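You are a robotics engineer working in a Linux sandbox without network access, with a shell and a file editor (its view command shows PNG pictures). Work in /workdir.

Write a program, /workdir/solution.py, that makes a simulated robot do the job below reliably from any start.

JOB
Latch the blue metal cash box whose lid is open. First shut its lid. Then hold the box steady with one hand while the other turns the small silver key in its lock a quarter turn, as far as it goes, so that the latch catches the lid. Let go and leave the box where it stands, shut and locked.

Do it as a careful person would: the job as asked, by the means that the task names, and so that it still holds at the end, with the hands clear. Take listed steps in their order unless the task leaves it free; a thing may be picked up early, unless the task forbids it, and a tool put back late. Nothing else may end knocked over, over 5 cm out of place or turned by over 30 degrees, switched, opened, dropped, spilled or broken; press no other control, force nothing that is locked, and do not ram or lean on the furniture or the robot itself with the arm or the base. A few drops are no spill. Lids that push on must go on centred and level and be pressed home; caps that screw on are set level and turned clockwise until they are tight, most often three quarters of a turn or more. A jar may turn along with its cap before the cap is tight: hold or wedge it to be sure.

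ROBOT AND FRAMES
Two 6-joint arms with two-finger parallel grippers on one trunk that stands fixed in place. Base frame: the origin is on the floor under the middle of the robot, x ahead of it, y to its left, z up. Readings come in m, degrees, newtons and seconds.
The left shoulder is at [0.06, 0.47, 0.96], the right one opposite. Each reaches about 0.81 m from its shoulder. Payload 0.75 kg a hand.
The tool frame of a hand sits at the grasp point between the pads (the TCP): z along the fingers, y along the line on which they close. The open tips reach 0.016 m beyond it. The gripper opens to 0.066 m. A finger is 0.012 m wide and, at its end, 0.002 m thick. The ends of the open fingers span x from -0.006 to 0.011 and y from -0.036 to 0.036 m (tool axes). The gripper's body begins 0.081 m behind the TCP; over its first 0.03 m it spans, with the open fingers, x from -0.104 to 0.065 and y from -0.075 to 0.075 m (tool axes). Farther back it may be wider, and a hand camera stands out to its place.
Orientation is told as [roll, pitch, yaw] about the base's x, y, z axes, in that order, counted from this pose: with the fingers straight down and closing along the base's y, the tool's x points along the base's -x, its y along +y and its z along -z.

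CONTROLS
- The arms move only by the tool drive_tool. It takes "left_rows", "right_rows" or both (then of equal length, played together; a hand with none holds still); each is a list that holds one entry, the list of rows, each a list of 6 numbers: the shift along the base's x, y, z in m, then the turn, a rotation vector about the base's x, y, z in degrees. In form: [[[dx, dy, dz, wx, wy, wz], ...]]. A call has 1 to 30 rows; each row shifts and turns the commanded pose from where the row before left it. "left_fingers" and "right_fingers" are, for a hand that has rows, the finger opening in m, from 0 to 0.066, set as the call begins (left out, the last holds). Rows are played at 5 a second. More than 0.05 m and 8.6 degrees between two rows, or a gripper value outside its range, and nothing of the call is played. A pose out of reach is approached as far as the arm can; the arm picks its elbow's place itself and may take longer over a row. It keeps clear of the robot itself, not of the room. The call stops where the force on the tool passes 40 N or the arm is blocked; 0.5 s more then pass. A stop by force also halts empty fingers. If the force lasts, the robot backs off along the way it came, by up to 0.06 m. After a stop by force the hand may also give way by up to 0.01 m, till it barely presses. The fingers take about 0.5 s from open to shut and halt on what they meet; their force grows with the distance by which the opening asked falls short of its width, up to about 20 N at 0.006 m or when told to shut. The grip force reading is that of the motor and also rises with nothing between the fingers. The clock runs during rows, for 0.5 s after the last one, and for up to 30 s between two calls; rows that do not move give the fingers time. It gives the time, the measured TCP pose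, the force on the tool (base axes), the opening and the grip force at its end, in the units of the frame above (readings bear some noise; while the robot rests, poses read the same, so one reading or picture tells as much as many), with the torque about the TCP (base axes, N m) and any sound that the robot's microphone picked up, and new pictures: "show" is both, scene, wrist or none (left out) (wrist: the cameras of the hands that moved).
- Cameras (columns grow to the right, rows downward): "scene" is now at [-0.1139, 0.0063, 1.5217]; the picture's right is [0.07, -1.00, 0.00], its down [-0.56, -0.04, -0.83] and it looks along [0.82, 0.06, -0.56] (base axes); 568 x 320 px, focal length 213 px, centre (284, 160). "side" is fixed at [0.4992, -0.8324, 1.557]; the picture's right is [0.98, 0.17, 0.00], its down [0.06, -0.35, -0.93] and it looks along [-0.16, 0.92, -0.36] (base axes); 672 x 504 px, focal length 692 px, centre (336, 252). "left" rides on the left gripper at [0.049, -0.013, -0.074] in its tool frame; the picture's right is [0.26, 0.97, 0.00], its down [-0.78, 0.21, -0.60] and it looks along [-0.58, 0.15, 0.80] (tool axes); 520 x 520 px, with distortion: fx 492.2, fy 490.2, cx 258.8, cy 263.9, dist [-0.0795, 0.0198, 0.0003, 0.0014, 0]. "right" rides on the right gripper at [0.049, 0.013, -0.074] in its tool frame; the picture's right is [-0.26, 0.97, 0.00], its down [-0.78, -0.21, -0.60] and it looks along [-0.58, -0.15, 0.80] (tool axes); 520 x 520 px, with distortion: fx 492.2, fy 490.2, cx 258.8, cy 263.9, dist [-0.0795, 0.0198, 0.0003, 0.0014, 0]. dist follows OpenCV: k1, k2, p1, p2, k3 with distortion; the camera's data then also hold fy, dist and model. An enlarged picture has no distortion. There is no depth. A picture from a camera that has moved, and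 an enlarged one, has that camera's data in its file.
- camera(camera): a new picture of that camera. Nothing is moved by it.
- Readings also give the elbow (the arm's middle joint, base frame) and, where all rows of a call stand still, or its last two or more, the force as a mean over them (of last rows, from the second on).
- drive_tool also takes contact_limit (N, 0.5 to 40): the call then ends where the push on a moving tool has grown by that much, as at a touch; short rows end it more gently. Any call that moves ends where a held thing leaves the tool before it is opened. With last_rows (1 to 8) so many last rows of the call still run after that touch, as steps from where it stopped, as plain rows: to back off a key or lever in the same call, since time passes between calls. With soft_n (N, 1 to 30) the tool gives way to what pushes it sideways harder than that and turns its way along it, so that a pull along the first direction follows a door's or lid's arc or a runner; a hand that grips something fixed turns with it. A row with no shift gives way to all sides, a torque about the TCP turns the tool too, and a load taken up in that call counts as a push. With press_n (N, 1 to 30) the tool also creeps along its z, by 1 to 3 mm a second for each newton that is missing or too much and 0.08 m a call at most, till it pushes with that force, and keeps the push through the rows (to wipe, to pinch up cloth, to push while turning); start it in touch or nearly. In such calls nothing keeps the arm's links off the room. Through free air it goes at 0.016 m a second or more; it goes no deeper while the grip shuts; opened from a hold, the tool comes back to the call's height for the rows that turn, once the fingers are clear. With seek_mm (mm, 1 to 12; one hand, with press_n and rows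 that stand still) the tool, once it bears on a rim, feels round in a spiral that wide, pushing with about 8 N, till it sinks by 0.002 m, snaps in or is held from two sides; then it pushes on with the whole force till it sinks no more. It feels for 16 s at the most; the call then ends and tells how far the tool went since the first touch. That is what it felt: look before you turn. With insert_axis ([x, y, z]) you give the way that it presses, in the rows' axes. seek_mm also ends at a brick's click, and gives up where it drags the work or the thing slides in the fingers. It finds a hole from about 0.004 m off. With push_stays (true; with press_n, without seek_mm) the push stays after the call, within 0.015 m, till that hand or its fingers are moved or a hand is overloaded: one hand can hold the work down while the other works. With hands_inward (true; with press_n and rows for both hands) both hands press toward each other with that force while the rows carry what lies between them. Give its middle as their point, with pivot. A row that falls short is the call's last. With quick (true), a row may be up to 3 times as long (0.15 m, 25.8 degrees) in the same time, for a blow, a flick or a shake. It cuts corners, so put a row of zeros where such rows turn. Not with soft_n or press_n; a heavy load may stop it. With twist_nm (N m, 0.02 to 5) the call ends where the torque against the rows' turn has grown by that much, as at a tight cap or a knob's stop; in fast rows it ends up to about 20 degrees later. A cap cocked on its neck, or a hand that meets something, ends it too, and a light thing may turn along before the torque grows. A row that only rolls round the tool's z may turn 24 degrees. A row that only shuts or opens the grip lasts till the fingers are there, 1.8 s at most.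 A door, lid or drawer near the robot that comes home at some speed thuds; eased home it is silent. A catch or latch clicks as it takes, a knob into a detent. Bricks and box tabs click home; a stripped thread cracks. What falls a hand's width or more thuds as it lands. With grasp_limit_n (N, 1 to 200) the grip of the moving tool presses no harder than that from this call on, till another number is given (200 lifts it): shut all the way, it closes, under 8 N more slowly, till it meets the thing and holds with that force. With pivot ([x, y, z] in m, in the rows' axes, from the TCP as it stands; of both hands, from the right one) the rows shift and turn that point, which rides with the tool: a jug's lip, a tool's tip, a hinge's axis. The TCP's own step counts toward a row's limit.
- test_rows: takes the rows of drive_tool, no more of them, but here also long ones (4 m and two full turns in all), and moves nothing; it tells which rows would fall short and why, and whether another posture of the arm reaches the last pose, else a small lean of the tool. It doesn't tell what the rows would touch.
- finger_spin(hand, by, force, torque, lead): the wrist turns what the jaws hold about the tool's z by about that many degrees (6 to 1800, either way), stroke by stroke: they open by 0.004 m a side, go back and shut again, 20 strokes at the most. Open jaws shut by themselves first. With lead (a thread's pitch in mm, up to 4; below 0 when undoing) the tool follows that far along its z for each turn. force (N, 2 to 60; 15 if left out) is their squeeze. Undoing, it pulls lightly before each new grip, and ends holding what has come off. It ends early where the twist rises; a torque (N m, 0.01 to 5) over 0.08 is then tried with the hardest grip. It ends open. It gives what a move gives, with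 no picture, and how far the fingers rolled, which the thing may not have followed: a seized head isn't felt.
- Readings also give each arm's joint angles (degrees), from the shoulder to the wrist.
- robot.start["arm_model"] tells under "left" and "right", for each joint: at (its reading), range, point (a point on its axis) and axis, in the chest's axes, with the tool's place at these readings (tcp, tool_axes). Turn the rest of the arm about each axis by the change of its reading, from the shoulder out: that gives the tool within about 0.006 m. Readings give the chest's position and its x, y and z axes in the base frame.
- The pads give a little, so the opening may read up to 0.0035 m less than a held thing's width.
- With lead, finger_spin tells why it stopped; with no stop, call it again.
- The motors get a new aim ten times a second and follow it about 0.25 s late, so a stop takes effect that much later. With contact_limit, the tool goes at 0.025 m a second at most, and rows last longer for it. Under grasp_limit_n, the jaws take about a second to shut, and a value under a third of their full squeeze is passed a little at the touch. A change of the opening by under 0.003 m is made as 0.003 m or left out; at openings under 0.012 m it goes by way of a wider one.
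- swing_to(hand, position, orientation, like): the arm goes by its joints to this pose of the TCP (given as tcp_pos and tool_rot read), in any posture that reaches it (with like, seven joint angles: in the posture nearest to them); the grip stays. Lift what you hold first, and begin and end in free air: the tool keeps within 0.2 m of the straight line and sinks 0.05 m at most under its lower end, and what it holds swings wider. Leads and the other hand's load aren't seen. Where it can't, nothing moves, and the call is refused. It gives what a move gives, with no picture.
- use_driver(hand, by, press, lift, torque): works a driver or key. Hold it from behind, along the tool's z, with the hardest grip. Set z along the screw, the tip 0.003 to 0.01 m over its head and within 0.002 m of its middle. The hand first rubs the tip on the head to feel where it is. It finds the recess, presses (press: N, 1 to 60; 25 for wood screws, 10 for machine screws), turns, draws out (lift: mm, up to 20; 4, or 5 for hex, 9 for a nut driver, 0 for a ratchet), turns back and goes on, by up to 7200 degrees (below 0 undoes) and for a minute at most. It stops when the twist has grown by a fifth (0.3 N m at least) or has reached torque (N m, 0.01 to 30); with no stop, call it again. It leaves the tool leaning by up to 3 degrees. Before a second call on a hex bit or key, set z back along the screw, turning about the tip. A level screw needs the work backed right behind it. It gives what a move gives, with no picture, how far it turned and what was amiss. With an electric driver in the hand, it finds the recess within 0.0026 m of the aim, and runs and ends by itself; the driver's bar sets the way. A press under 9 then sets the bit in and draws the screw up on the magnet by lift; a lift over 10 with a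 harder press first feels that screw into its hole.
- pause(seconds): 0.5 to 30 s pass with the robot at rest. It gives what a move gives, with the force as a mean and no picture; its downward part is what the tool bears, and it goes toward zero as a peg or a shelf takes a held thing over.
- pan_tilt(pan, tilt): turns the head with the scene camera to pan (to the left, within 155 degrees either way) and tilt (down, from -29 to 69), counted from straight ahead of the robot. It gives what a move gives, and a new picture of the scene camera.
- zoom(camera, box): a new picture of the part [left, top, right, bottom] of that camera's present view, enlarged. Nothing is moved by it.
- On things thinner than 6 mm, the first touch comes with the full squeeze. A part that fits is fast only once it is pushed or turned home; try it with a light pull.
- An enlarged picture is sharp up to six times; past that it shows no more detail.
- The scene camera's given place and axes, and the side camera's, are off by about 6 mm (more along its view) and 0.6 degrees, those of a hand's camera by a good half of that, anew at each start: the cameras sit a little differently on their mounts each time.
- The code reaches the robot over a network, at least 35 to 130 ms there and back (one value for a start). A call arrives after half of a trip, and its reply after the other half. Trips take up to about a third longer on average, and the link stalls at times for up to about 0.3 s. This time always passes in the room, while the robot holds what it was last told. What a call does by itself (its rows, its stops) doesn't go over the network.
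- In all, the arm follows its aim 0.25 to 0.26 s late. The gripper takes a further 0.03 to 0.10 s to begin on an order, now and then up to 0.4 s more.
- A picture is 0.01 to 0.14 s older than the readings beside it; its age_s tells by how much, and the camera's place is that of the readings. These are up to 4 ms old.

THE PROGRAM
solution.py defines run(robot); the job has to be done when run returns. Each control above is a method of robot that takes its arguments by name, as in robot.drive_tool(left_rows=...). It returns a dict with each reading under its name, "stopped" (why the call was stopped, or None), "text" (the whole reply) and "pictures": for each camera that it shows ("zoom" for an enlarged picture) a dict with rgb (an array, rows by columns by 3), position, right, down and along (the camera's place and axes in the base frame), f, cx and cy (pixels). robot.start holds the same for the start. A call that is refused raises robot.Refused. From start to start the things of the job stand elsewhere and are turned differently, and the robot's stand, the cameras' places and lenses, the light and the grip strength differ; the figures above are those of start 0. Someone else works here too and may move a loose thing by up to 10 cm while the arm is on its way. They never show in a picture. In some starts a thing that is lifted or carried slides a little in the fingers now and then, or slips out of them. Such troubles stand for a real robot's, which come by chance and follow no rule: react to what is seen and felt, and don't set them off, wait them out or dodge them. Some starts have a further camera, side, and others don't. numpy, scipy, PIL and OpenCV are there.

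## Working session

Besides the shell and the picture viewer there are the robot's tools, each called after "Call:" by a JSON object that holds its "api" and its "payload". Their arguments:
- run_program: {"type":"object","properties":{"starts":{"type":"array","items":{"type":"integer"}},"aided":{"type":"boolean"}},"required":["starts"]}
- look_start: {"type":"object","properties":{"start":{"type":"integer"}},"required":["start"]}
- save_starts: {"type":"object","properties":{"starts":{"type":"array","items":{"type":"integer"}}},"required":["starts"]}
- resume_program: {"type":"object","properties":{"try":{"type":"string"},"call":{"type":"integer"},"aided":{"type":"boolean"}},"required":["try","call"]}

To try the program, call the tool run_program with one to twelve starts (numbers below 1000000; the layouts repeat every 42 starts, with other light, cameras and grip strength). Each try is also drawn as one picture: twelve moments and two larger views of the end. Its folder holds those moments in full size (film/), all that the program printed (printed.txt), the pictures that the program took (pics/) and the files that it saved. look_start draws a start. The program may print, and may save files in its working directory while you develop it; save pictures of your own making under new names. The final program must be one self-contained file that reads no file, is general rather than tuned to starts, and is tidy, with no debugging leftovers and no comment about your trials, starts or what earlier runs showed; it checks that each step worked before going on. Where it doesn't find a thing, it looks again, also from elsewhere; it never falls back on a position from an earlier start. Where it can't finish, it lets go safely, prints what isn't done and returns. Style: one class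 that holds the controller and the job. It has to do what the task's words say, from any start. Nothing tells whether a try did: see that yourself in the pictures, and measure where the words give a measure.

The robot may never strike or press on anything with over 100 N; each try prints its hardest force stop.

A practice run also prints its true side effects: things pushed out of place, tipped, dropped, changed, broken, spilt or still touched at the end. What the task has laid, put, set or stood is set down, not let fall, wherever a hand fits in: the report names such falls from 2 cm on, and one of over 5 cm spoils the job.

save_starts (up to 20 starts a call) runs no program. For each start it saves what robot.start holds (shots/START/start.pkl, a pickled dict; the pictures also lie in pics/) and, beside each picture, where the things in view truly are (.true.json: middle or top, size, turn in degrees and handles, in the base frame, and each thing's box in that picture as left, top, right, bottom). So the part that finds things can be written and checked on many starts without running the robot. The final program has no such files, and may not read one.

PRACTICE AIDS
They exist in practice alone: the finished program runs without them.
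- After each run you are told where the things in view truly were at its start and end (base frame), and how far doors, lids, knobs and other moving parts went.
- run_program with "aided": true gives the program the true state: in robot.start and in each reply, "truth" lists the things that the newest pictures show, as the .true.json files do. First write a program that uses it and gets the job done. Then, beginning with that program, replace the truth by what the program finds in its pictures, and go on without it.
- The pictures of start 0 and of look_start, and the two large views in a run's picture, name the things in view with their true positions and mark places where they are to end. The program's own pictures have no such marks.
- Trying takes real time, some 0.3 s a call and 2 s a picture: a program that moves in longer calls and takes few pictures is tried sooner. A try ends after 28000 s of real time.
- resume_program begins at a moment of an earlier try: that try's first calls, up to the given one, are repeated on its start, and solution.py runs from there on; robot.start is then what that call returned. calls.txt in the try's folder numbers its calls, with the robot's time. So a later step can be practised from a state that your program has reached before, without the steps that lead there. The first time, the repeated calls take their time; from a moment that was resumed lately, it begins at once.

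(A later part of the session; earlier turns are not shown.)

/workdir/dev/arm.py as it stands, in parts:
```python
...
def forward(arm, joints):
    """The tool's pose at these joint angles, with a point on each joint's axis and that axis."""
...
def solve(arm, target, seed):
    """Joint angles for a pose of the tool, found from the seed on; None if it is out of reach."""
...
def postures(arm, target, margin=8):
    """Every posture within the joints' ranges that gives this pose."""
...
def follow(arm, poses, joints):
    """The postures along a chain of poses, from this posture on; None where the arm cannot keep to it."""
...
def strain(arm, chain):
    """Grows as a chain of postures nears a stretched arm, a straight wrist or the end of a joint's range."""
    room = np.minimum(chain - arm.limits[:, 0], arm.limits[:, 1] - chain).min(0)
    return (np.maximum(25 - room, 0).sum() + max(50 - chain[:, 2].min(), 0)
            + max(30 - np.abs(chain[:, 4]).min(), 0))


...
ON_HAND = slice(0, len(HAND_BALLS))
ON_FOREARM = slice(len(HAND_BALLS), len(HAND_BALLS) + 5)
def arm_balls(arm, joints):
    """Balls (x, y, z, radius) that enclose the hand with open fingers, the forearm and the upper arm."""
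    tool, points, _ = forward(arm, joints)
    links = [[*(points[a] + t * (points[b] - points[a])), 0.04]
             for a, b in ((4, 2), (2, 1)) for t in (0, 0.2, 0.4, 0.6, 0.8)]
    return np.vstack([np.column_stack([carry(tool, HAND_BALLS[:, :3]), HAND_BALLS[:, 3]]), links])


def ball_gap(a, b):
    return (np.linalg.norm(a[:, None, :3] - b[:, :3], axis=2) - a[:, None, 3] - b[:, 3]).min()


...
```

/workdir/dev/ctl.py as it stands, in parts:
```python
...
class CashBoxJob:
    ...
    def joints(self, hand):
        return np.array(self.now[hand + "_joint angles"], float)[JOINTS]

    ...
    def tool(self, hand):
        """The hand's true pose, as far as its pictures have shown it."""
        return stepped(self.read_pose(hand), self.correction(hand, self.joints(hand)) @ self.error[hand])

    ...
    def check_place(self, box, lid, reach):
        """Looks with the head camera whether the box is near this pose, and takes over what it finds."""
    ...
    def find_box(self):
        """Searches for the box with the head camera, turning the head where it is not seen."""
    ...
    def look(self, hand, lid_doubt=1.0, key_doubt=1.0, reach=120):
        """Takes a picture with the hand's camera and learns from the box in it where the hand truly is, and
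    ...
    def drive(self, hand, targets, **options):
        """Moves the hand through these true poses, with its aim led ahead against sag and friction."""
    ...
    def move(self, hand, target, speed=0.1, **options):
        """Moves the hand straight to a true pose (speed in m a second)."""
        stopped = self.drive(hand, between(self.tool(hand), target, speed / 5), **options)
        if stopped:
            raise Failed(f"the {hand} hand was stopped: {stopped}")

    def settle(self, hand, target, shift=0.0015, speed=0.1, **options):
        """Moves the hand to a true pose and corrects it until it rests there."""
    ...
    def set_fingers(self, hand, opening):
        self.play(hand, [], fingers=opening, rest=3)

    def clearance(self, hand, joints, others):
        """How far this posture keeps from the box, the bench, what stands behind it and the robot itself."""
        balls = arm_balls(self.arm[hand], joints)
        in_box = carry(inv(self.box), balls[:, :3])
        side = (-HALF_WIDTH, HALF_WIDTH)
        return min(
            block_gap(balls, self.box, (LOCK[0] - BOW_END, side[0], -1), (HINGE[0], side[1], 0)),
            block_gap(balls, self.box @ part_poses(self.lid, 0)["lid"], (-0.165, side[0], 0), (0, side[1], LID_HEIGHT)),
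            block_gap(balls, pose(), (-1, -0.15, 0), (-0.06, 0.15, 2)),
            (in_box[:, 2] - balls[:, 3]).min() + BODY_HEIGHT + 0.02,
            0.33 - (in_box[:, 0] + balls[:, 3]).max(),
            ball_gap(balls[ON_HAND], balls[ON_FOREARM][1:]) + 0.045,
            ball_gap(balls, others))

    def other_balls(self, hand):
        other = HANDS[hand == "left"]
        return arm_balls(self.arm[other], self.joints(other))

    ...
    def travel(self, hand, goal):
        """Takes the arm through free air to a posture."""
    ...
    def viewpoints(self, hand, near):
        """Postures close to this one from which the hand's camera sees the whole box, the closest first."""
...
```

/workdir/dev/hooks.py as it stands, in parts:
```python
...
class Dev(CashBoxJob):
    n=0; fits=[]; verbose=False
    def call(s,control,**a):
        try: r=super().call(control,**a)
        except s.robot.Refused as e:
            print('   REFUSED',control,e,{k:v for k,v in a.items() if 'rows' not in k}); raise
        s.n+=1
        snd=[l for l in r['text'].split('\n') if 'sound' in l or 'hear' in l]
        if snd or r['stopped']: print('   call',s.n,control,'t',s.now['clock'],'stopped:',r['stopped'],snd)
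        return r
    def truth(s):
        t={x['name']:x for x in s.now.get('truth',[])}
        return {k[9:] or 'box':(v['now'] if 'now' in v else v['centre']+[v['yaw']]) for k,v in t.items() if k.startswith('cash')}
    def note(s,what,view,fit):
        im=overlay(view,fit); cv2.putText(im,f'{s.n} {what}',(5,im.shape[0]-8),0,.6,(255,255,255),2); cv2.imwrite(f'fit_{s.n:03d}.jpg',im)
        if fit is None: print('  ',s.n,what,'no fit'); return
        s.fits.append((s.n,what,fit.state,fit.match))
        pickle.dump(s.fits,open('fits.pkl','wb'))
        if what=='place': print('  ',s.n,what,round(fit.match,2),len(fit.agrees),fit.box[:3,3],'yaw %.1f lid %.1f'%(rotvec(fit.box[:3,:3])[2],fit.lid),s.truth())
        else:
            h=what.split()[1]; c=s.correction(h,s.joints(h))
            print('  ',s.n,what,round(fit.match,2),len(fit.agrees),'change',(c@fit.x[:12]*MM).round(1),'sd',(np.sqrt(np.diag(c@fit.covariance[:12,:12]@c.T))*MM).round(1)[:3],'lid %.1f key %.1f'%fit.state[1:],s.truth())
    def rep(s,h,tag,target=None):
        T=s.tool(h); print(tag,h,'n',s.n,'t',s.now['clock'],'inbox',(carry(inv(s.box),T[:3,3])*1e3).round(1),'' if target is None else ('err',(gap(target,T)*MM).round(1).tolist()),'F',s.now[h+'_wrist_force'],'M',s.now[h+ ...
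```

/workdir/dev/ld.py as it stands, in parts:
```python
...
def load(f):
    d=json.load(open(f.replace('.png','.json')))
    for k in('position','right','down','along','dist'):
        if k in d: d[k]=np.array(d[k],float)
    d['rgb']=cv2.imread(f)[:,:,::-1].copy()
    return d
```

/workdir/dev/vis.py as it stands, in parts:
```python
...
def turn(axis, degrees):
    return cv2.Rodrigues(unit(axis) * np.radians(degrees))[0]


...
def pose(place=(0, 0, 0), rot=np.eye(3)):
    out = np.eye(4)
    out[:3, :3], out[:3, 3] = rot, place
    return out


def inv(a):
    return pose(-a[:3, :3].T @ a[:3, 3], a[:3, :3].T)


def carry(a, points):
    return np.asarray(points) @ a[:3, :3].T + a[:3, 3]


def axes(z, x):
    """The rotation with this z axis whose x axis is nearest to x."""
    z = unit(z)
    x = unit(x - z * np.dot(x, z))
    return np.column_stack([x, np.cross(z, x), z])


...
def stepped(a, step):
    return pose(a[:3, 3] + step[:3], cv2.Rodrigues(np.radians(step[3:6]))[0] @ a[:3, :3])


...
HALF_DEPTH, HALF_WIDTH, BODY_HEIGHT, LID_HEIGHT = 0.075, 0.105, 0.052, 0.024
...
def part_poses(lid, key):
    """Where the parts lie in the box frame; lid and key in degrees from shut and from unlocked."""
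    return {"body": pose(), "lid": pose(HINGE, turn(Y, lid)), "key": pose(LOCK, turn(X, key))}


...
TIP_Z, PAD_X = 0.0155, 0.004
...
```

```bash
cd /workdir/dev && cat lib.py dbg.py ld.py mont.py; cat ../runs/008_start0/printed.txt; cat > off.py <<'EOF'
# offline: a fake robot from a saved start
import pickle, json
src=''.join(open('/workdir/dev/'+f).read() for f in ('vis.py','arm.py','ctl.py'))
import os
if os.path.exists('/workdir/dev/job.py'): src+=open('/workdir/dev/job.py').read()
exec(src)
np.set_printoptions(precision=3,suppress=True,linewidth=220)
class Fake:
    class Refused(Exception): pass
    def __init__(s,n): s.start=pickle.load(open(f'/workdir/shots/{n}/start.pkl','rb'))
def truebox(n):
    import glob
    f=sorted(glob.glob(f'/workdir/shots/{n}/**/*scene.true.json',recursive=True))[0]
    t=json.load(open(f)); t=t if isinstance(t,list) else t.get('things',t)
    b=[x for x in t if x['name']=='cash box' or x['name']=='cash_box'][0]
    return pose(np.array(b['centre'])+[0,0,.026],turn(Z,b['yaw']+90))
def job(n):
    global fit_mount
    fit_mount=lambda v,m,o:(m,1.0)
    J=CashBoxJob(Fake(n)); J.box=truebox(n); J.lid=105.; return J
EOF
ls ../shots/0 ../shots/0/*; python -c "
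import json,glob
print(open(glob.glob('/workdir/shots/0/**/*scene.true.json',recursive=True)[0]).read()[:2500])"
```

```text
exec(open('/workdir/dev/vis.py').read()); exec(open('/workdir/dev/arm.py').read())
exec(open('/workdir/dev/dbg.py').read().replace('from vis import *',''))
import pickle,glob,time,sys,json
def read_tool(r,h): return pose(r[h+'_tcp_pos'],Rotation.from_euler('xyz',r[h+'_tool_rot'],degrees=True).as_matrix()@DOWN)
from vis import *
from ld import load
np.set_printoptions(precision=4,suppress=True,linewidth=200)
NOM={'left':pose([.0486,-.0128,-.0742],axes([-.5768,.1528,.8024],np.array([.2562,.9666,0]))),'right':pose([.0486,.0128,-.0742],axes([-.5768,-.1528,.8024],np.array([-.2562,.9666,0])))}
def overlay(view,box,lid,key,fit=None,k=1,gamma=.75):
    im=(255*(view.rgb[:,:,::-1]/255.).clip(0,1)**gamma).astype(np.uint8).copy()
    e=cv2.morphologyEx(view.hidden,cv2.MORPH_GRADIENT,np.ones((2,2),np.uint8))>0; im[e]=(0,160,160)
    im=cv2.resize(im,None,fx=k,fy=k,interpolation=cv2.INTER_LINEAR)
    o=fit.outline if fit else box_outline(view,box,lid,key)
    if o is not None:
        for i,p in enumerate(o.at):
            c=(0,255,0) if fit is None or fit.agrees[i] else (0,0,255)
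            cv2.circle(im,tuple(np.round(((p+.5)*k-.5)*8).astype(int)),6,c,-1,shift=3)
    return im
def grid(ims,cols,out='/workdir/pics/z.png',scale=1):
    w=max(i.shape[1] for i in ims); h=max(i.shape[0] for i in ims)
    W=np.zeros((h*((len(ims)+cols-1)//cols),w*cols,3),np.uint8)
    for i,im in enumerate(ims): W[(i//cols)*h:(i//cols)*h+im.shape[0],(i%cols)*w:(i%cols)*w+im.shape[1]]=im
    cv2.imwrite(out,cv2.resize(W,None,fx=scale,fy=scale,interpolation=cv2.INTER_AREA))
import json,numpy as np,cv2
def load(f):
    d=json.load(open(f.replace('.png','.json')))
    for k in('position','right','down','along','dist'):
        if k in d: d[k]=np.array(d[k],float)
    d['rgb']=cv2.imread(f)[:,:,::-1].copy()
    return d
import sys
from PIL import Image
out=sys.argv[1]; cols=int(sys.argv[2]); fs=sys.argv[3:]
ims=[Image.open(f).convert('RGB') for f in fs]
w=max(i.width for i in ims); h=max(i.height for i in ims)
W=Image.new('RGB',(w*cols,h*((len(ims)+cols-1)//cols)))
for i,im in enumerate(ims): W.paste(im,((i%cols)*w,(i//cols)*h))
W.save(out)
   2 place 0.89 267 [0.4673 0.1067 1.0169] yaw -0.6 lid 106.9 {'lid': 105.0, 'box': [0.46, 0.107, 0.994, -90.0], 'key': 90.0}
0.0 [[ -1.3218  28.0731  74.6514  92.303   80.1243  91.7137]
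 [ 11.5698  10.0988 123.1459 106.1997  73.486  -40.546 ]]
Traceback (most recent call last):
  File "solution.py", line 831, in run
    V=J.viewpoints(h,best[2][0]); print(len(V),V[0])
                                               ~^^^
IndexError: list index out of range
../shots/0/start.pkl

../shots/0:
pics
start.pkl

../shots/0/pics:
000_left.json
000_left.png
000_left.true.json
000_right.json
000_right.png
000_right.true.json
000_scene.json
000_scene.png
000_scene.true.json
000_side.json
000_side.png
000_side.true.json
{"time_s": 0.0, "things": [{"name": "cash box lid", "centre": [0.574, 0.106, 1.092], "handles": [[0.586, 0.05, 1.173]], "moves": "turns", "axis": [0.0, 1.0, 0.0], "pivot": [0.537, 0.107, 1.02], "now": 105.0, "shut_open": [0.0, 105.0], "box": [242, 130, 299, 172]}, {"name": "cash box", "centre": [0.46, 0.107, 0.994], "size": [0.21, 0.15, 0.052], "yaw": -90.0, "tilt": 0, "foot_top_z": [0.968, 1.02], "box": [233, 170, 297, 212]}, {"name": "cash box key", "centre": [0.376, 0.111, 0.994], "handles": [[0.363, 0.107, 0.996]], "moves": "turns", "axis": [-1.0, 0.0, 0.0], "pivot": [0.385, 0.107, 0.996], "now": 90.0, "shut_open": [0.0, 90.0], "box": [260, 205, 267, 212]}]}
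```

```bash
cd /workdir/dev && cat > t8.py <<'EOF'
exec(open('off.py').read())
J=job(0); h='left'; arm=J.arm[h]
q=np.array([-1.3,28,74.6,92.3,80.1,91.7])
b=arm_balls(arm,q); print(b); print(arm.point, arm.limits)
print(ball_gap(b[ON_HAND],b[ON_FOREARM][1:]))
for q5 in (0,30,60,80,100,110,120):
  print(q5,[round(ball_gap(*(lambda b:(b[ON_HAND],b[ON_FOREARM][1:]))(arm_balls(arm,np.array([0,20,90,0,q5,q7])))),3) for q7 in range(-180,180,45)])
print(J.clearance(h,q,J.other_balls(h)), J.clearance(h,J.joints(h),J.other_balls(h)))
EOF
python t8.py
```

```text
[[0.622 0.285 1.126 0.009]
 [0.624 0.319 1.124 0.02 ]
 [0.624 0.354 1.122 0.025]
 [0.62  0.39  1.122 0.025]
 [0.554 0.271 1.145 0.009]
 [0.539 0.301 1.147 0.02 ]
 [0.525 0.334 1.149 0.025]
 [0.515 0.369 1.149 0.025]
 [0.567 0.379 1.132 0.03 ]
 [0.582 0.366 1.178 0.025]
 [0.545 0.391 1.059 0.035]
 [0.556 0.432 1.132 0.04 ]
 [0.546 0.481 1.132 0.04 ]
 [0.487 0.48  1.145 0.04 ]
 [0.429 0.478 1.158 0.04 ]
 [0.37  0.477 1.171 0.04 ]
 [0.312 0.476 1.184 0.04 ]
 [0.253 0.474 1.197 0.04 ]
 [0.215 0.473 1.15  0.04 ]
 [0.176 0.473 1.102 0.04 ]
 [0.137 0.472 1.055 0.04 ]
 [0.099 0.471 1.007 0.04 ]]
[[0.06  0.47  0.912]
 [0.06  0.47  0.96 ]
 [0.017 0.47  1.263]
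 [0.207 0.47  1.326]
 [0.302 0.47  1.358]
 [0.301 0.47  1.253]] [[-175.  175.]
 [-104.   70.]
 [   2.  178.]
 [-175.  175.]
 [-105.  126.]
 [-175.  175.]]
0.004278604444636638
0 [np.float64(0.03), np.float64(0.03), np.float64(0.03), np.float64(0.03), np.float64(0.03), np.float64(0.03), np.float64(0.03), np.float64(0.03)]
30 [np.float64(0.026), np.float64(0.026), np.float64(0.026), np.float64(0.026), np.float64(0.026), np.float64(0.026), np.float64(0.026), np.float64(0.026)]
60 [np.float64(0.015), np.float64(0.015), np.float64(0.015), np.float64(0.015), np.float64(0.015), np.float64(0.015), np.float64(0.015), np.float64(0.015)]
80 [np.float64(0.004), np.float64(0.004), np.float64(0.004), np.float64(0.004), np.float64(0.004), np.float64(0.004), np.float64(0.004), np.float64(0.004)]
100 [np.float64(-0.009), np.float64(-0.009), np.float64(-0.009), np.float64(-0.009), np.float64(-0.009), np.float64(-0.009), np.float64(-0.009), np.float64(-0.009)]
110 [np.float64(-0.016), np.float64(-0.016), np.float64(-0.017), np.float64(-0.017), np.float64(-0.017), np.float64(-0.016), np.float64(-0.016), np.float64(-0.016)]
120 [np.float64(-0.035), np.float64(-0.024), np.float64(-0.024), np.float64(-0.024), np.float64(-0.024), np.float64(-0.024), np.float64(-0.024), np.float64(-0.024)]
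0.019380491933585344 0.029381724277740814
```

```bash
cd /workdir/dev && sed -i 's|ball_gap(balls\[ON_HAND\], balls\[ON_FOREARM\]\[1:\]) + 0.045,|ball_gap(balls[ON_HAND][:-1], balls[ON_FOREARM][1:]) + 0.05,|' ctl.py && cat > t8.py <<'EOF'
exec(open('off.py').read())
J=job(0); h='left'; arm=J.arm[h]
q=np.array([-1.3,28,74.6,92.3,80.1,91.7])
for q5 in (-100,-80,60,80,100,110,120):
  print(q5,np.array([round(ball_gap(*(lambda b:(b[ON_HAND][:-1],b[ON_FOREARM][1:]))(arm_balls(arm,np.array([0,20,90,0,q5,q7])))),3) for q7 in range(-180,180,45)]))
print(J.clearance(h,q,J.other_balls(h)), J.clearance(h,J.joints(h),J.other_balls(h)))
print(np.array(J.viewpoints(h,q)))
EOF
python t8.py; cat vis.py arm.py ctl.py hooks.py e4.py > ../solution.py
```

```text
-100 [0.04  0.036 0.028 0.019 0.004 0.019 0.028 0.037]
-80 [0.058 0.056 0.049 0.037 0.024 0.037 0.049 0.056]
60 [0.045 0.054 0.069 0.073 0.073 0.073 0.069 0.054]
80 [0.024 0.037 0.049 0.056 0.059 0.056 0.049 0.037]
100 [0.004 0.019 0.028 0.037 0.04  0.037 0.028 0.019]
110 [-0.015  0.011  0.018  0.027  0.03   0.027  0.018  0.011]
120 [-0.035  0.003  0.001  0.018  0.017  0.018  0.001  0.003]
0.019380491933585344 0.03255550968192608
[]
```

```bash
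cd /workdir/dev && cat > t8.py <<'EOF'
exec(open('off.py').read())
J=job(0); hand='left'; arm=J.arm[hand]; self=J
near=np.array([-1.3,28,74.6,92.3,80.1,91.7])
others=self.other_balls(hand)
camera = forward(arm, near)[0] @ self.mount[hand]
print(camera)
middle = carry(self.box, [0.02, 0, 0.03] if self.lid > 45 else [-0.02, 0, -0.015])
bearing = np.arctan2(*(camera[:3, 3] - middle)[1::-1])
for swing, height, distance in itertools.product((0, -20, 20, -45, 45), (15, 30, 45, 60), (0.27, 0.33)):
    way = -turn(Z, np.degrees(bearing) + swing) @ turn(Y, -height) @ X
    looking = pose(middle - distance * way, axes(way, camera[:3, 0]) @ turn(X, -8))
    joints = solve(arm, looking @ inv(self.mount[hand]), near)
    print(swing,height,distance,joints,None if joints is None else self.clearance(hand, joints, others))
EOF
python t8.py
```

```text
[[-0.853 -0.505 -0.127  0.595]
 [-0.174  0.506 -0.845  0.363]
 [ 0.491 -0.699 -0.52   1.175]
 [ 0.     0.     0.     1.   ]]
0 15 0.27 [ 0.296 36.241 73.376 94.953 97.663 95.435] 0.013347833139553313
0 15 0.33 [ -5.399  40.91   61.83   94.667 102.547 102.853] 0.009541545866197345
0 30 0.27 [  2.051  29.154  66.518  81.818  91.756 106.39 ] 0.0185917643242732
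0 30 0.33 [ -3.276  34.546  51.634  82.501  98.346 115.088] 0.014662766161254583
0 45 0.27 [  6.64   25.895  55.245  67.348  89.791 117.474] 0.007128957445891903
0 45 0.33 [  1.955  35.017  31.205  69.675  99.485 129.721] 0.014301117013670397
0 60 0.27 [ 13.853  28.371  36.851  51.934  93.947 128.555] 0.019129107593742947
0 60 0.33 None None
-20 15 0.27 None None
-20 15 0.33 None None
-20 30 0.27 None None
-20 30 0.33 None None
-20 45 0.27 None None
-20 45 0.33 None None
-20 60 0.27 None None
-20 60 0.33 None None
20 15 0.27 [ -1.033  17.101 107.772 103.396  87.392  70.869] 0.018260079952598113
20 15 0.33 [ -9.314  16.994 104.398  98.9    93.528  75.615] 0.025892858797435605
20 30 0.27 [ 1.11   8.837 99.536 88.852 76.96  85.596] 0.0294510253317832
20 30 0.33 [-6.423  8.458 94.104 85.943 84.485 91.13 ] 0.029588556861124684
20 45 0.27 [  6.63    6.255  86.094  70.464  72.443 101.897] 0.030337679827830057
20 45 0.33 [  0.424   6.612  77.513  69.34   81.106 107.624] 0.030222207664319902
20 60 0.27 [ 14.741  10.074  66.829  50.534  76.378 117.481] 0.0289845072128225
20 60 0.33 [ 10.5    13.294  51.738  50.951  87.009 124.187] 0.02764654408142572
-45 15 0.27 None None
-45 15 0.33 None None
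-45 30 0.27 None None
-45 30 0.33 None None
-45 45 0.27 None None
-45 45 0.33 None None
-45 60 0.27 None None
-45 60 0.33 None None
45 15 0.27 [  8.248  -4.748 139.446 129.005  70.437  45.787] 0.013995512368418301
45 15 0.33 [ -4.742 -11.323 142.478 117.698  76.449  54.306] 0.029528312428869736
45 30 0.27 [  9.671 -13.992 127.652 105.778  51.546  66.392] 0.03309062891539202
45 30 0.33 [ -1.177 -20.496 127.306  96.139  60.273  76.817] 0.03236304840104662
45 45 0.27 [ 14.426 -13.168 109.71   72.63   46.911  94.098] 0.03312680609829852
45 45 0.33 [  6.925 -17.675 105.764  68.055  56.829 100.985] 0.032774761962094806
45 60 0.27 [ 20.827  -4.405  86.044  44.245  57.825 115.842] 0.03272928096861058
45 60 0.33 [ 16.732  -5.711  77.282  43.106  67.864 120.404] 0.03287903085060748
```

```bash
cd /workdir/dev && sed -i 's|(in_box\[:, 2\] - balls\[:, 3\]).min() + BODY_HEIGHT + 0.02,|(in_box[:, 2] - balls[:, 3])[:-3].min() + BODY_HEIGHT + 0.02,|' ctl.py && python t8.py | head -20;  cat vis.py arm.py ctl.py hooks.py e4.py > ../solution.py
```

```text
[[-0.853 -0.505 -0.127  0.595]
 [-0.174  0.506 -0.845  0.363]
 [ 0.491 -0.699 -0.52   1.175]
 [ 0.     0.     0.     1.   ]]
0 15 0.27 [ 0.296 36.241 73.376 94.953 97.663 95.435] 0.026267802748914788
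0 15 0.33 [ -5.399  40.91   61.83   94.667 102.547 102.853] 0.04179689857950948
0 30 0.27 [  2.051  29.154  66.518  81.818  91.756 106.39 ] 0.02480170785111798
0 30 0.33 [ -3.276  34.546  51.634  82.501  98.346 115.088] 0.07219935833971108
0 45 0.27 [  6.64   25.895  55.245  67.348  89.791 117.474] 0.007128957445891903
0 45 0.33 [  1.955  35.017  31.205  69.675  99.485 129.721] 0.048295315433018904
0 60 0.27 [ 13.853  28.371  36.851  51.934  93.947 128.555] 0.02209317512864373
0 60 0.33 None None
-20 15 0.27 None None
-20 15 0.33 None None
-20 30 0.27 None None
-20 30 0.33 None None
-20 45 0.27 None None
-20 45 0.33 None None
-20 60 0.27 None None
-20 60 0.33 None None
```

Call:
{"api": "run_program", "payload": {"starts": [0], "aided": true}}

```text
start 0: the program ran to its end; ended at 42 s after 42 calls; force stops 0; side effects: cash box lid is still touched; picture: runs/009_start0/film.png
truly, at the start (base frame, m): cash box lid middle [0.574, 0.106, 1.092], turned to 105.0 degrees (shut 0.0, open 105.0); cash box middle [0.46, 0.107, 0.994], turned -90.0 degrees; cash box key middle [0.376, 0.111, 0.994], turned to 90.0 degrees (shut 0.0, open 90.0)
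truly, at the end (base frame, m): cash box lid middle [0.459, 0.145, 1.06], turned to 16.9 degrees (shut 0.0, open 105.0); cash box middle [0.453, 0.147, 0.994], turned -97.0 degrees; cash box key middle [0.37, 0.161, 0.994], turned to 90.0 degrees (shut 0.0, open 90.0); paper ream middle [0.48, 0.107, 0.944], turned 0.0 degrees
truly, parts that move: cash box lid turns from 0 (shut) to 105 (open) degrees: 105 at the start, 16.9 to 105 on the way, 16.9 at the end; cash box key turns from 0 (shut) to 90 (open) degrees: 90 at the start, 90 to 90 on the way, 90 at the end; hang flap turns from 0 (shut) to 150 (open) degrees: -1.8 at the start, -1.8 to -1.8 on the way, -1.8 at the end
 19 look left 0.71 228 change [-0.9 -0.6 -0.4  0.2  0.1 -0.1] sd [1.  1.7 2.8] lid 106.1 key 0.0 {'lid': 105.0, 'box': [0.46, 0.107, 0.994, -90.0], 'key': 90.0}
in left n 27 t 27.0 inbox [116.3  97.5 112.9] ('err', [-0.5, -0.4, -0.9, -0.3, 0.1, -0.1]) F [1.7, -1.0, -3.7] M [-0.03, -0.04, 0.49] w 0.066 q [10. 27. 77. 92. 70. 91.]
   28 look left 0.99 234 change [-0.7 -0.2  0.2 -0.2 -0.1 -0.2] sd [1.1 2.6 2.6] lid 106.0 key 0.0 {'lid': 105.0, 'box': [0.46, 0.107, 0.994, -90.0], 'key': 90.0}
arc 90 left n 29 t 28.9 inbox [ 87.9  98.8 114.7] ('err', [2.2, 0.7, -6.3, 0.7, 0.8, 0.1]) F [21.7, -3.5, -1.2] M [0.06, 0.01, -0.46] w 0.066 q [11. 21. 85. 92. 69. 74.]
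   30 look left 0.95 190 change [-0.7 -1.2 -0.2 -0.  -0.1  0.1] sd [2.  2.7 2.6] lid 99.2 key -0.0 {'lid': 98.4, 'box': [0.46, 0.107, 0.994, -90.0], 'key': 90.0}
arc 75 left n 31 t 30.7 inbox [ 55.4  99.1 121.5] ('err', [1.4, 0.7, 1.5, -0.1, -0.4, 0.3]) F [19.5, -3.7, 0.4] M [0.2, 0.02, 0.2] w 0.066 q [11. 15. 94. 94. 69. 56.]
   32 look left 0.97 340 change [-1.4  2.8 -0.3 -0.3 -0.   0.2] sd [1.5 0.6 0.3] lid 84.0 key -0.0 {'lid': 82.7, 'box': [0.46, 0.107, 0.994, -90.0], 'key': 90.0}
arc 60 left n 33 t 32.7 inbox [ 23.8 101.7 110.9] ('err', [0.2, 3.2, 0.1, 0.3, -0.3, 0.5]) F [17.6, -1.2, -1.9] M [0.0, 0.01, 0.03] w 0.066 q [ 12.  10. 102.  95.  68.  37.]
   34 look left 0.9 386 change [-2.2  1.1  0.5  0.  -0.4 -0.1] sd [0.9 0.6 0.4] lid 68.6 key -0.0 {'lid': 67.9, 'box': [0.46, 0.107, 0.994, -90.0], 'key': 90.0}
arc 45 left n 35 t 34.5 inbox [-5.1 94.7 92.4] ('err', [-1.8, -4.0, -1.6, 0.3, -0.0, -0.5]) F [16.6, -3.5, -2.5] M [0.01, -0.08, -0.24] w 0.066 q [ 14.   8. 109.  97.  68.  18.]
   36 look left 0.64 179 change [ 1.4 -2.7  1.1  0.1 -0.  -0.2] sd [1.6 1.2 1.5] lid 39.3 key -0.0 {'lid': 31.6, 'box': [0.46, 0.106, 0.994, -90.0], 'key': 90.0}
arc 30 left n 37 t 36.5 inbox [-24.5  98.7  71.2] ('err', [0.6, -0.2, 0.4, 0.3, -0.1, 0.1]) F [15.6, -3.8, -3.8] M [0.4, -0.02, 0.3] w 0.066 q [ 14.   6. 117. 100.  68.  -3.]
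   38 look left 0.7 168 change [-0.1 -1.3 -0.4  0.2  0.1 -0.1] sd [1.8 1.4 1.7] lid 24.6 key -0.0 {'lid': 17.8, 'box': [0.46, 0.107, 0.994, -91.0], 'key': 90.0}
   40 look left 0.22 157 change [-0.   2.6 -1.4  0.1 -0.   0.1] sd [3.2 2.1 2.4] lid 6.9 key -0.0 {'lid': 16.9, 'box': [0.453, 0.147, 0.994, -97.0], 'key': 90.0}
   42 place 0.87 158 [0.4675 0.1509 1.0088] yaw -7.2 lid 19.4 {'lid': 16.9, 'box': [0.453, 0.147, 0.994, -97.0], 'key': 90.0}
3.02 times; it has an f, cx and cy of its own
```

View /workdir/runs/009_start0/film.png

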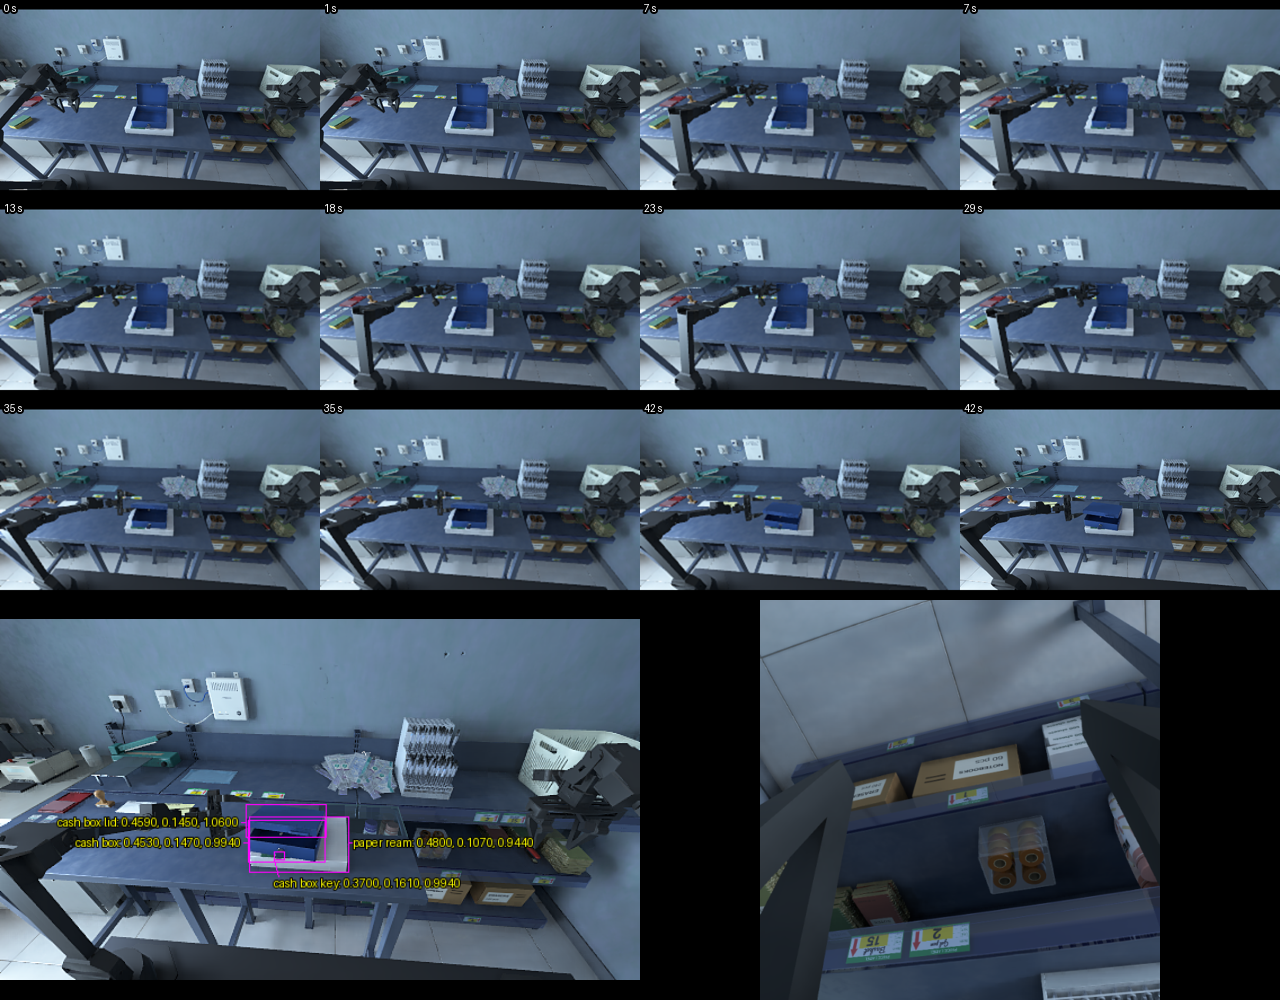

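```bash
cd /workdir/runs/009_start0 && cat printed.txt | head -30; ls; python ../../dev/mont.py /workdir/pics/z.png 4 fit_0{19,28,30,32,34,36,38,40}.jpg
```

```text
   2 place 0.88 269 [0.4673 0.1067 1.0169] yaw -0.6 lid 106.9 {'lid': 105.0, 'box': [0.46, 0.107, 0.994, -90.0], 'key': 90.0}
0.0 [[ -1.3197  28.08    74.6342  92.3004  80.1273  91.7242]
 [ 11.5687  10.0997 123.1371 106.1925  73.4884 -40.5366]]
15 [-6.5737  8.3177 94.3086 86.3199 83.4229 90.612 ]
view left n 4 t 4.9 inbox [ 23.7 213.2 145.3]  F [1.2, 1.4, 5.8] M [0.08, 0.01, -0.47] w 0.066 q [-6.  9. 94. 86. 84. 90.]
   5 look left 0.89 357 change [18.6 15.8  9.5 -3.9 -1.   1.3] sd [1.6 0.9 1.7] lid 105.9 key -0.0 {'lid': 105.0, 'box': [0.46, 0.107, 0.994, -90.0], 'key': 90.0}
   6 place 0.86 263 [0.467  0.1066 1.0172] yaw -0.6 lid 106.7 {'lid': 105.0, 'box': [0.46, 0.107, 0.994, -90.0], 'key': 90.0}
standoff left n 10 t 10.2 inbox [117.4 179.2 114.5] ('err', [0.7, -0.8, 0.7, 0.2, -0.4, -0.1]) F [-7.9, 0.2, -6.9] M [-0.18, 0.01, -0.15] w 0.066 q [ 1. 25. 78. 88. 79. 91.]
   11 look left 0.83 235 change [-0.  -0.   2.8  0.2 -0.2  0.2] sd [1.3 1.2 2.6] lid 106.5 key 0.0 {'lid': 105.0, 'box': [0.46, 0.107, 0.994, -90.0], 'key': 90.0}
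standoff left n 18 t 17.7 inbox [117.2 139.4 112.8] ('err', [0.5, -0.5, -1.0, 0.2, 0.2, -0.1]) F [14.7, -0.6, -2.2] M [0.05, 0.0, -0.28] w 0.066 q [ 6. 26. 78. 90. 74. 91.]
   19 look left 0.71 228 change [-0.9 -0.6 -0.4  0.2  0.1 -0.1] sd [1.  1.7 2.8] lid 106.1 key 0.0 {'lid': 105.0, 'box': [0.46, 0.107, 0.994, -90.0], 'key': 90.0}
in left n 27 t 27.0 inbox [116.3  97.5 112.9] ('err', [-0.5, -0.4, -0.9, -0.3, 0.1, -0.1]) F [1.7, -1.0, -3.7] M [-0.03, -0.04, 0.49] w 0.066 q [10. 27. 77. 92. 70. 91.]
   28 look left 0.99 234 change [-0.7 -0.2  0.2 -0.2 -0.1 -0.2] sd [1.1 2.6 2.6] lid 106.0 key 0.0 {'lid': 105.0, 'box': [0.46, 0.107, 0.994, -90.0], 'key': 90.0}
arc 90 left n 29 t 28.9 inbox [ 87.9  98.8 114.7] ('err', [2.2, 0.7, -6.3, 0.7, 0.8, 0.1]) F [21.7, -3.5, -1.2] M [0.06, 0.01, -0.46] w 0.066 q [11. 21. 85. 92. 69. 74.]
   30 look left 0.95 190 change [-0.7 -1.2 -0.2 -0.  -0.1  0.1] sd [2.  2.7 2.6] lid 99.2 key -0.0 {'lid': 98.4, 'box': [0.46, 0.107, 0.994, -90.0], 'key': 90.0}
arc 75 left n 31 t 30.7 inbox [ 55.4  99.1 121.5] ('err', [1.4, 0.7, 1.5, -0.1, -0.4, 0.3]) F [19.5, -3.7, 0.4] M [0.2, 0.02, 0.2] w 0.066 q [11. 15. 94. 94. 69. 56.]
   32 look left 0.97 340 change [-1.4  2.8 -0.3 -0.3 -0.   0.2] sd [1.5 0.6 0.3] lid 84.0 key -0.0 {'lid': 82.7, 'box': [0.46, 0.107, 0.994, -90.0], 'key': 90.0}
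arc 60 left n 33 t 32.7 inbox [ 23.8 101.7 110.9] ('err', [0.2, 3.2, 0.1, 0.3, -0.3, 0.5]) F [17.6, -1.2, -1.9] M [0.0, 0.01, 0.03] w 0.066 q [ 12.  10. 102.  95.  68.  37.]
   34 look left 0.9 386 change [-2.2  1.1  0.5  0.  -0.4 -0.1] sd [0.9 0.6 0.4] lid 68.6 key -0.0 {'lid': 67.9, 'box': [0.46, 0.107, 0.994, -90.0], 'key': 90.0}
arc 45 left n 35 t 34.5 inbox [-5.1 94.7 92.4] ('err', [-1.8, -4.0, -1.6, 0.3, -0.0, -0.5]) F [16.6, -3.5, -2.5] M [0.01, -0.08, -0.24] w 0.066 q [ 14.   8. 109.  97.  68.  18.]
   36 look left 0.64 179 change [ 1.4 -2.7  1.1  0.1 -0.  -0.2] sd [1.6 1.2 1.5] lid 39.3 key -0.0 {'lid': 31.6, 'box': [0.46, 0.106, 0.994, -90.0], 'key': 90.0}
arc 30 left n 37 t 36.5 inbox [-24.5  98.7  71.2] ('err', [0.6, -0.2, 0.4, 0.3, -0.1, 0.1]) F [15.6, -3.8, -3.8] M [0.4, -0.02, 0.3] w 0.066 q [ 14.   6. 117. 100.  68.  -3.]
   38 look left 0.7 168 change [-0.1 -1.3 -0.4  0.2  0.1 -0.1] sd [1.8 1.4 1.7] lid 24.6 key -0.0 {'lid': 17.8, 'box': [0.46, 0.107, 0.994, -91.0], 'key': 90.0}
   40 look left 0.22 157 change [-0.   2.6 -1.4  0.1 -0.   0.1] sd [3.2 2.1 2.4] lid 6.9 key -0.0 {'lid': 16.9, 'box': [0.453, 0.147, 0.994, -97.0], 'key': 90.0}
   42 place 0.87 158 [0.4675 0.1509 1.0088] yaw -7.2 lid 19.4 {'lid': 16.9, 'box': [0.453, 0.147, 0.994, -97.0], 'key': 90.0}
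3.02 times; it has an f, cx and cy of its own
calls.txt
film
film.png
fit_002.jpg
fit_005.jpg
fit_006.jpg
fit_011.jpg
fit_019.jpg
fit_028.jpg
fit_030.jpg
fit_032.jpg
fit_034.jpg
fit_036.jpg
fit_038.jpg
fit_040.jpg
fit_042.jpg
fits.pkl
pics
printed.txt
solution.py
```

View /workdir/pics/z.png

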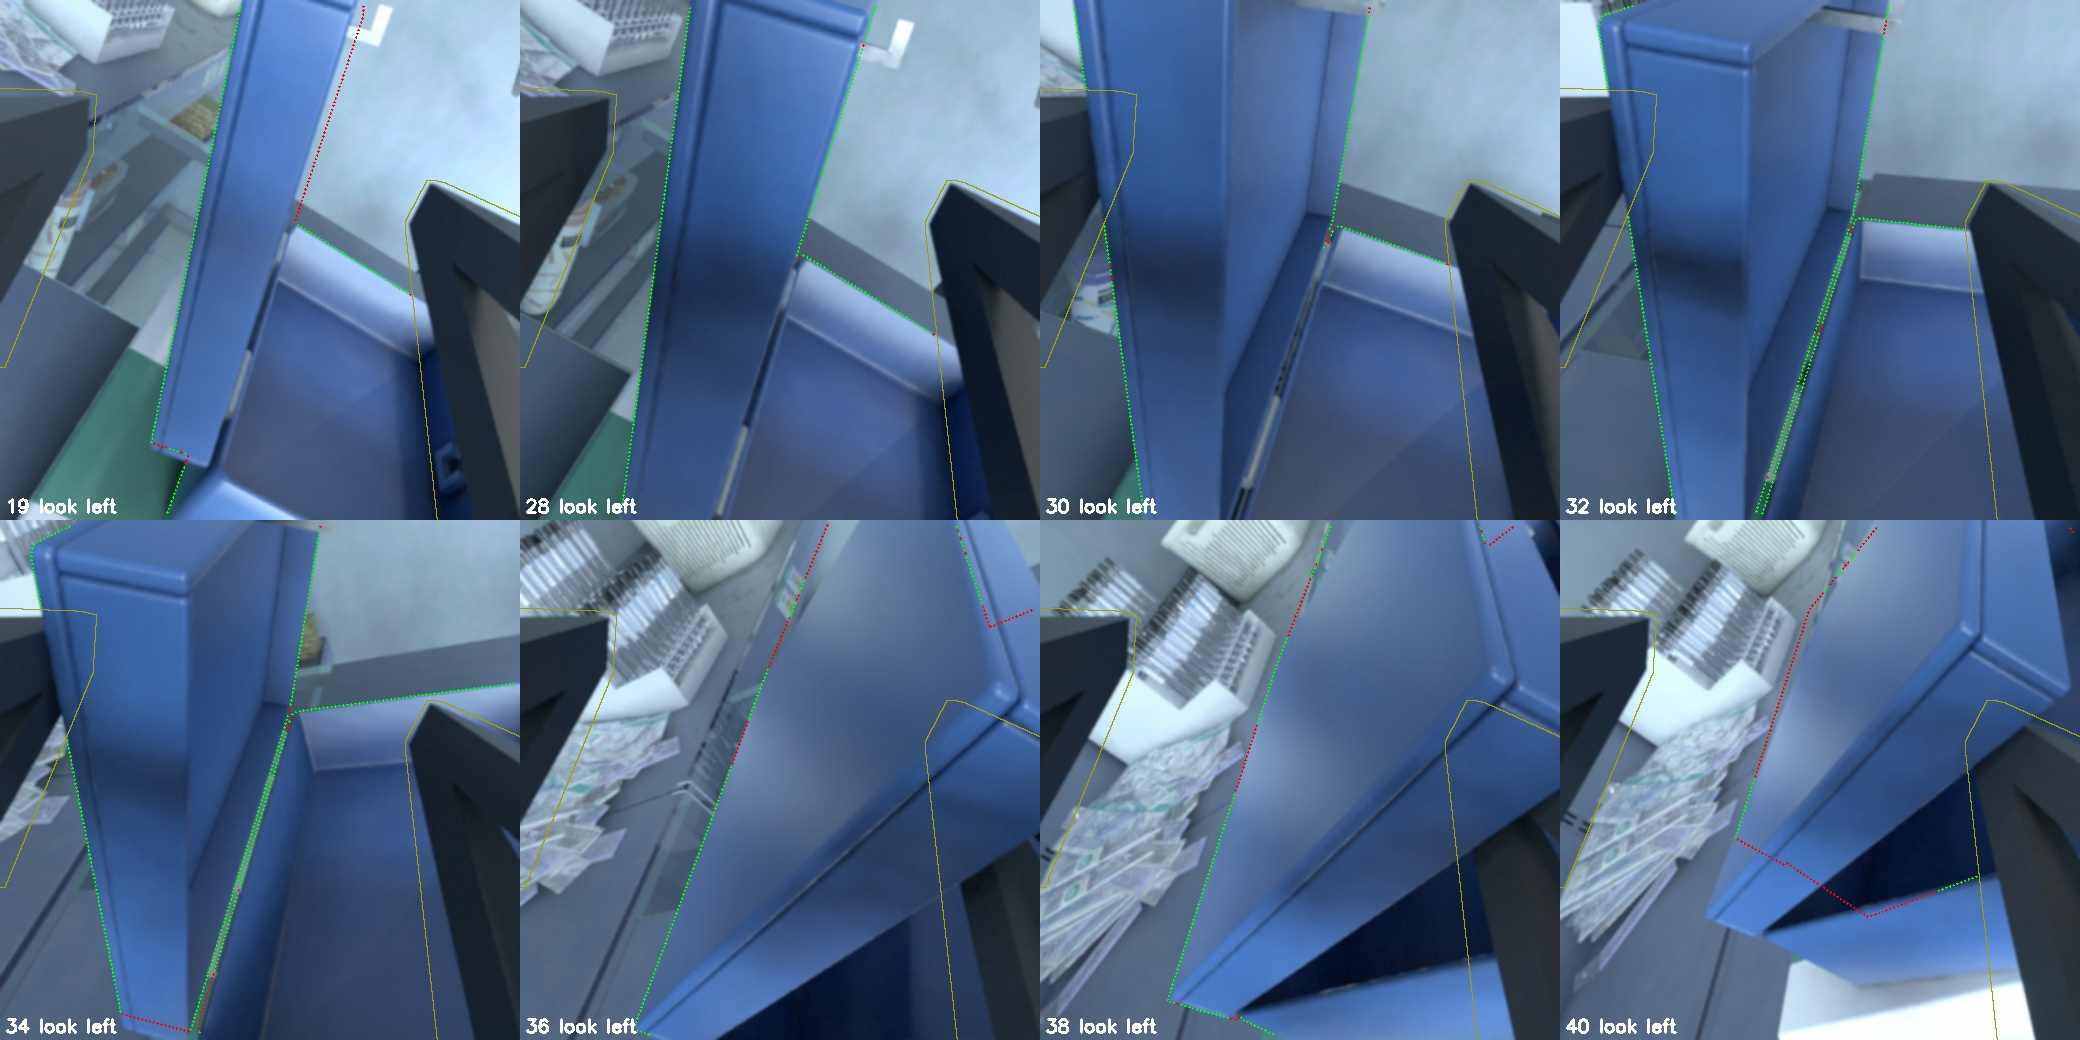

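```bash
cd /workdir/dev && python - <<'EOF'
s=open('hooks.py').read()
s=s.replace("""        snd=[l for l in r['text'].split('\\n') if 'sound' in l or 'hear' in l]
""","""        snd={k:v for k,v in r.items() if k not in s.known and k not in('text','pictures','stopped')}
        s.known|={k for k in snd if 'sound' not in k}
        open('texts.txt','a').write(f'==== {s.n} {control}\\n'+r['text']+'\\n')
""").replace("    n=0; fits=[]; verbose=False\n","    n=0; fits=[]; verbose=False\n    def __init__(s,robot):\n        s.known=set(robot.start); super().__init__(robot)\n")
open('hooks.py','w').write(s)
EOF
cat > e4.py <<'EOF'
def lid_grip(side,angle,depth,skew,opening,pitch=0,radial=.128):
    lid=part_poses(angle,0)['lid']
    rot=axes(turn(Z,side*skew)@lid[:3,:3]@turn(X,side*pitch)@(-side*Y),-lid[:3,0])
    inner=-np.sign(rot[:,1]@lid[:3,2])*opening/2
    return pose(carry(lid,[-radial,side*(HALF_WIDTH-depth),-depth*np.tan(np.radians(pitch))])-rot@[PAD_X,inner,TIP_Z],rot)
def run(robot):
    J=Dev(robot); J.find_box(); h='left' if J.box[1,3]>0 else 'right'; side=1 if h=='left' else -1
    G=lambda a,d,o=.066,p=0:J.box@lid_grip(side,a,d,12,o,p)
    P=lambda a:np.interp(a,[15,55],[30,0])
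    path=[G(96,-.06)]+[G(a,.018,.05,P(a)) for a in range(95,0,-10)]
    best=min([(strain(J.arm[h],c),i,c) for i,q in enumerate(postures(J.arm[h],path[0])) for c in [follow(J.arm[h],path,q)] if c is not None])
    print(best[0],best[2][[0,-1]])
    V=J.viewpoints(h,best[2][0]); print(len(V),V[0])
    J.travel(h,V[0]); J.rep(h,'view'); J.look(h)
    J.check_place(J.box,J.lid,40)
    J.settle(h,G(J.lid-9.5,-.03),shift=.003); J.rep(h,'standoff'); J.look(h)
    J.settle(h,G(J.lid-9.5,.018),speed=.04,shift=.003); J.rep(h,'in'); J.look(h)
    J.set_fingers(h,.042)
    a0=J.lid-5
    for a in (85,70,55,40,25,15,8):
        o=.042 if a>45 else .06
        J.drive(h,[G(b,.018,o,P(b)) for b in np.linspace(a0,a,9)[1:]],fingers=o); a0=a; J.rep(h,f'arc {a}',G(a,.018,o,P(a))); J.lid=a+2; J.look(h,lid_doubt=6)
    J.settle(h,G(7,.015,.06,30),speed=.02); J.rep(h,'low'); J.look(h,lid_doubt=3)
    T=J.tool(h)
    for k in range(1,4):
        J.move(h,stepped(T,np.r_[J.box[:3,1]*side*.01*k,0,0,0]),speed=.02); J.rep(h,'out'); J.look(h,lid_doubt=4)
    J.move(h,stepped(T,np.r_[J.box[:3,1]*side*.09+[0,0,.04],0,0,0]),speed=.06); J.lid=0; J.look(h,lid_doubt=4)
    J.check_place(J.box,J.lid,40)
EOF
cat vis.py arm.py ctl.py hooks.py e4.py > ../solution.py
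```

```text
(no output)
```

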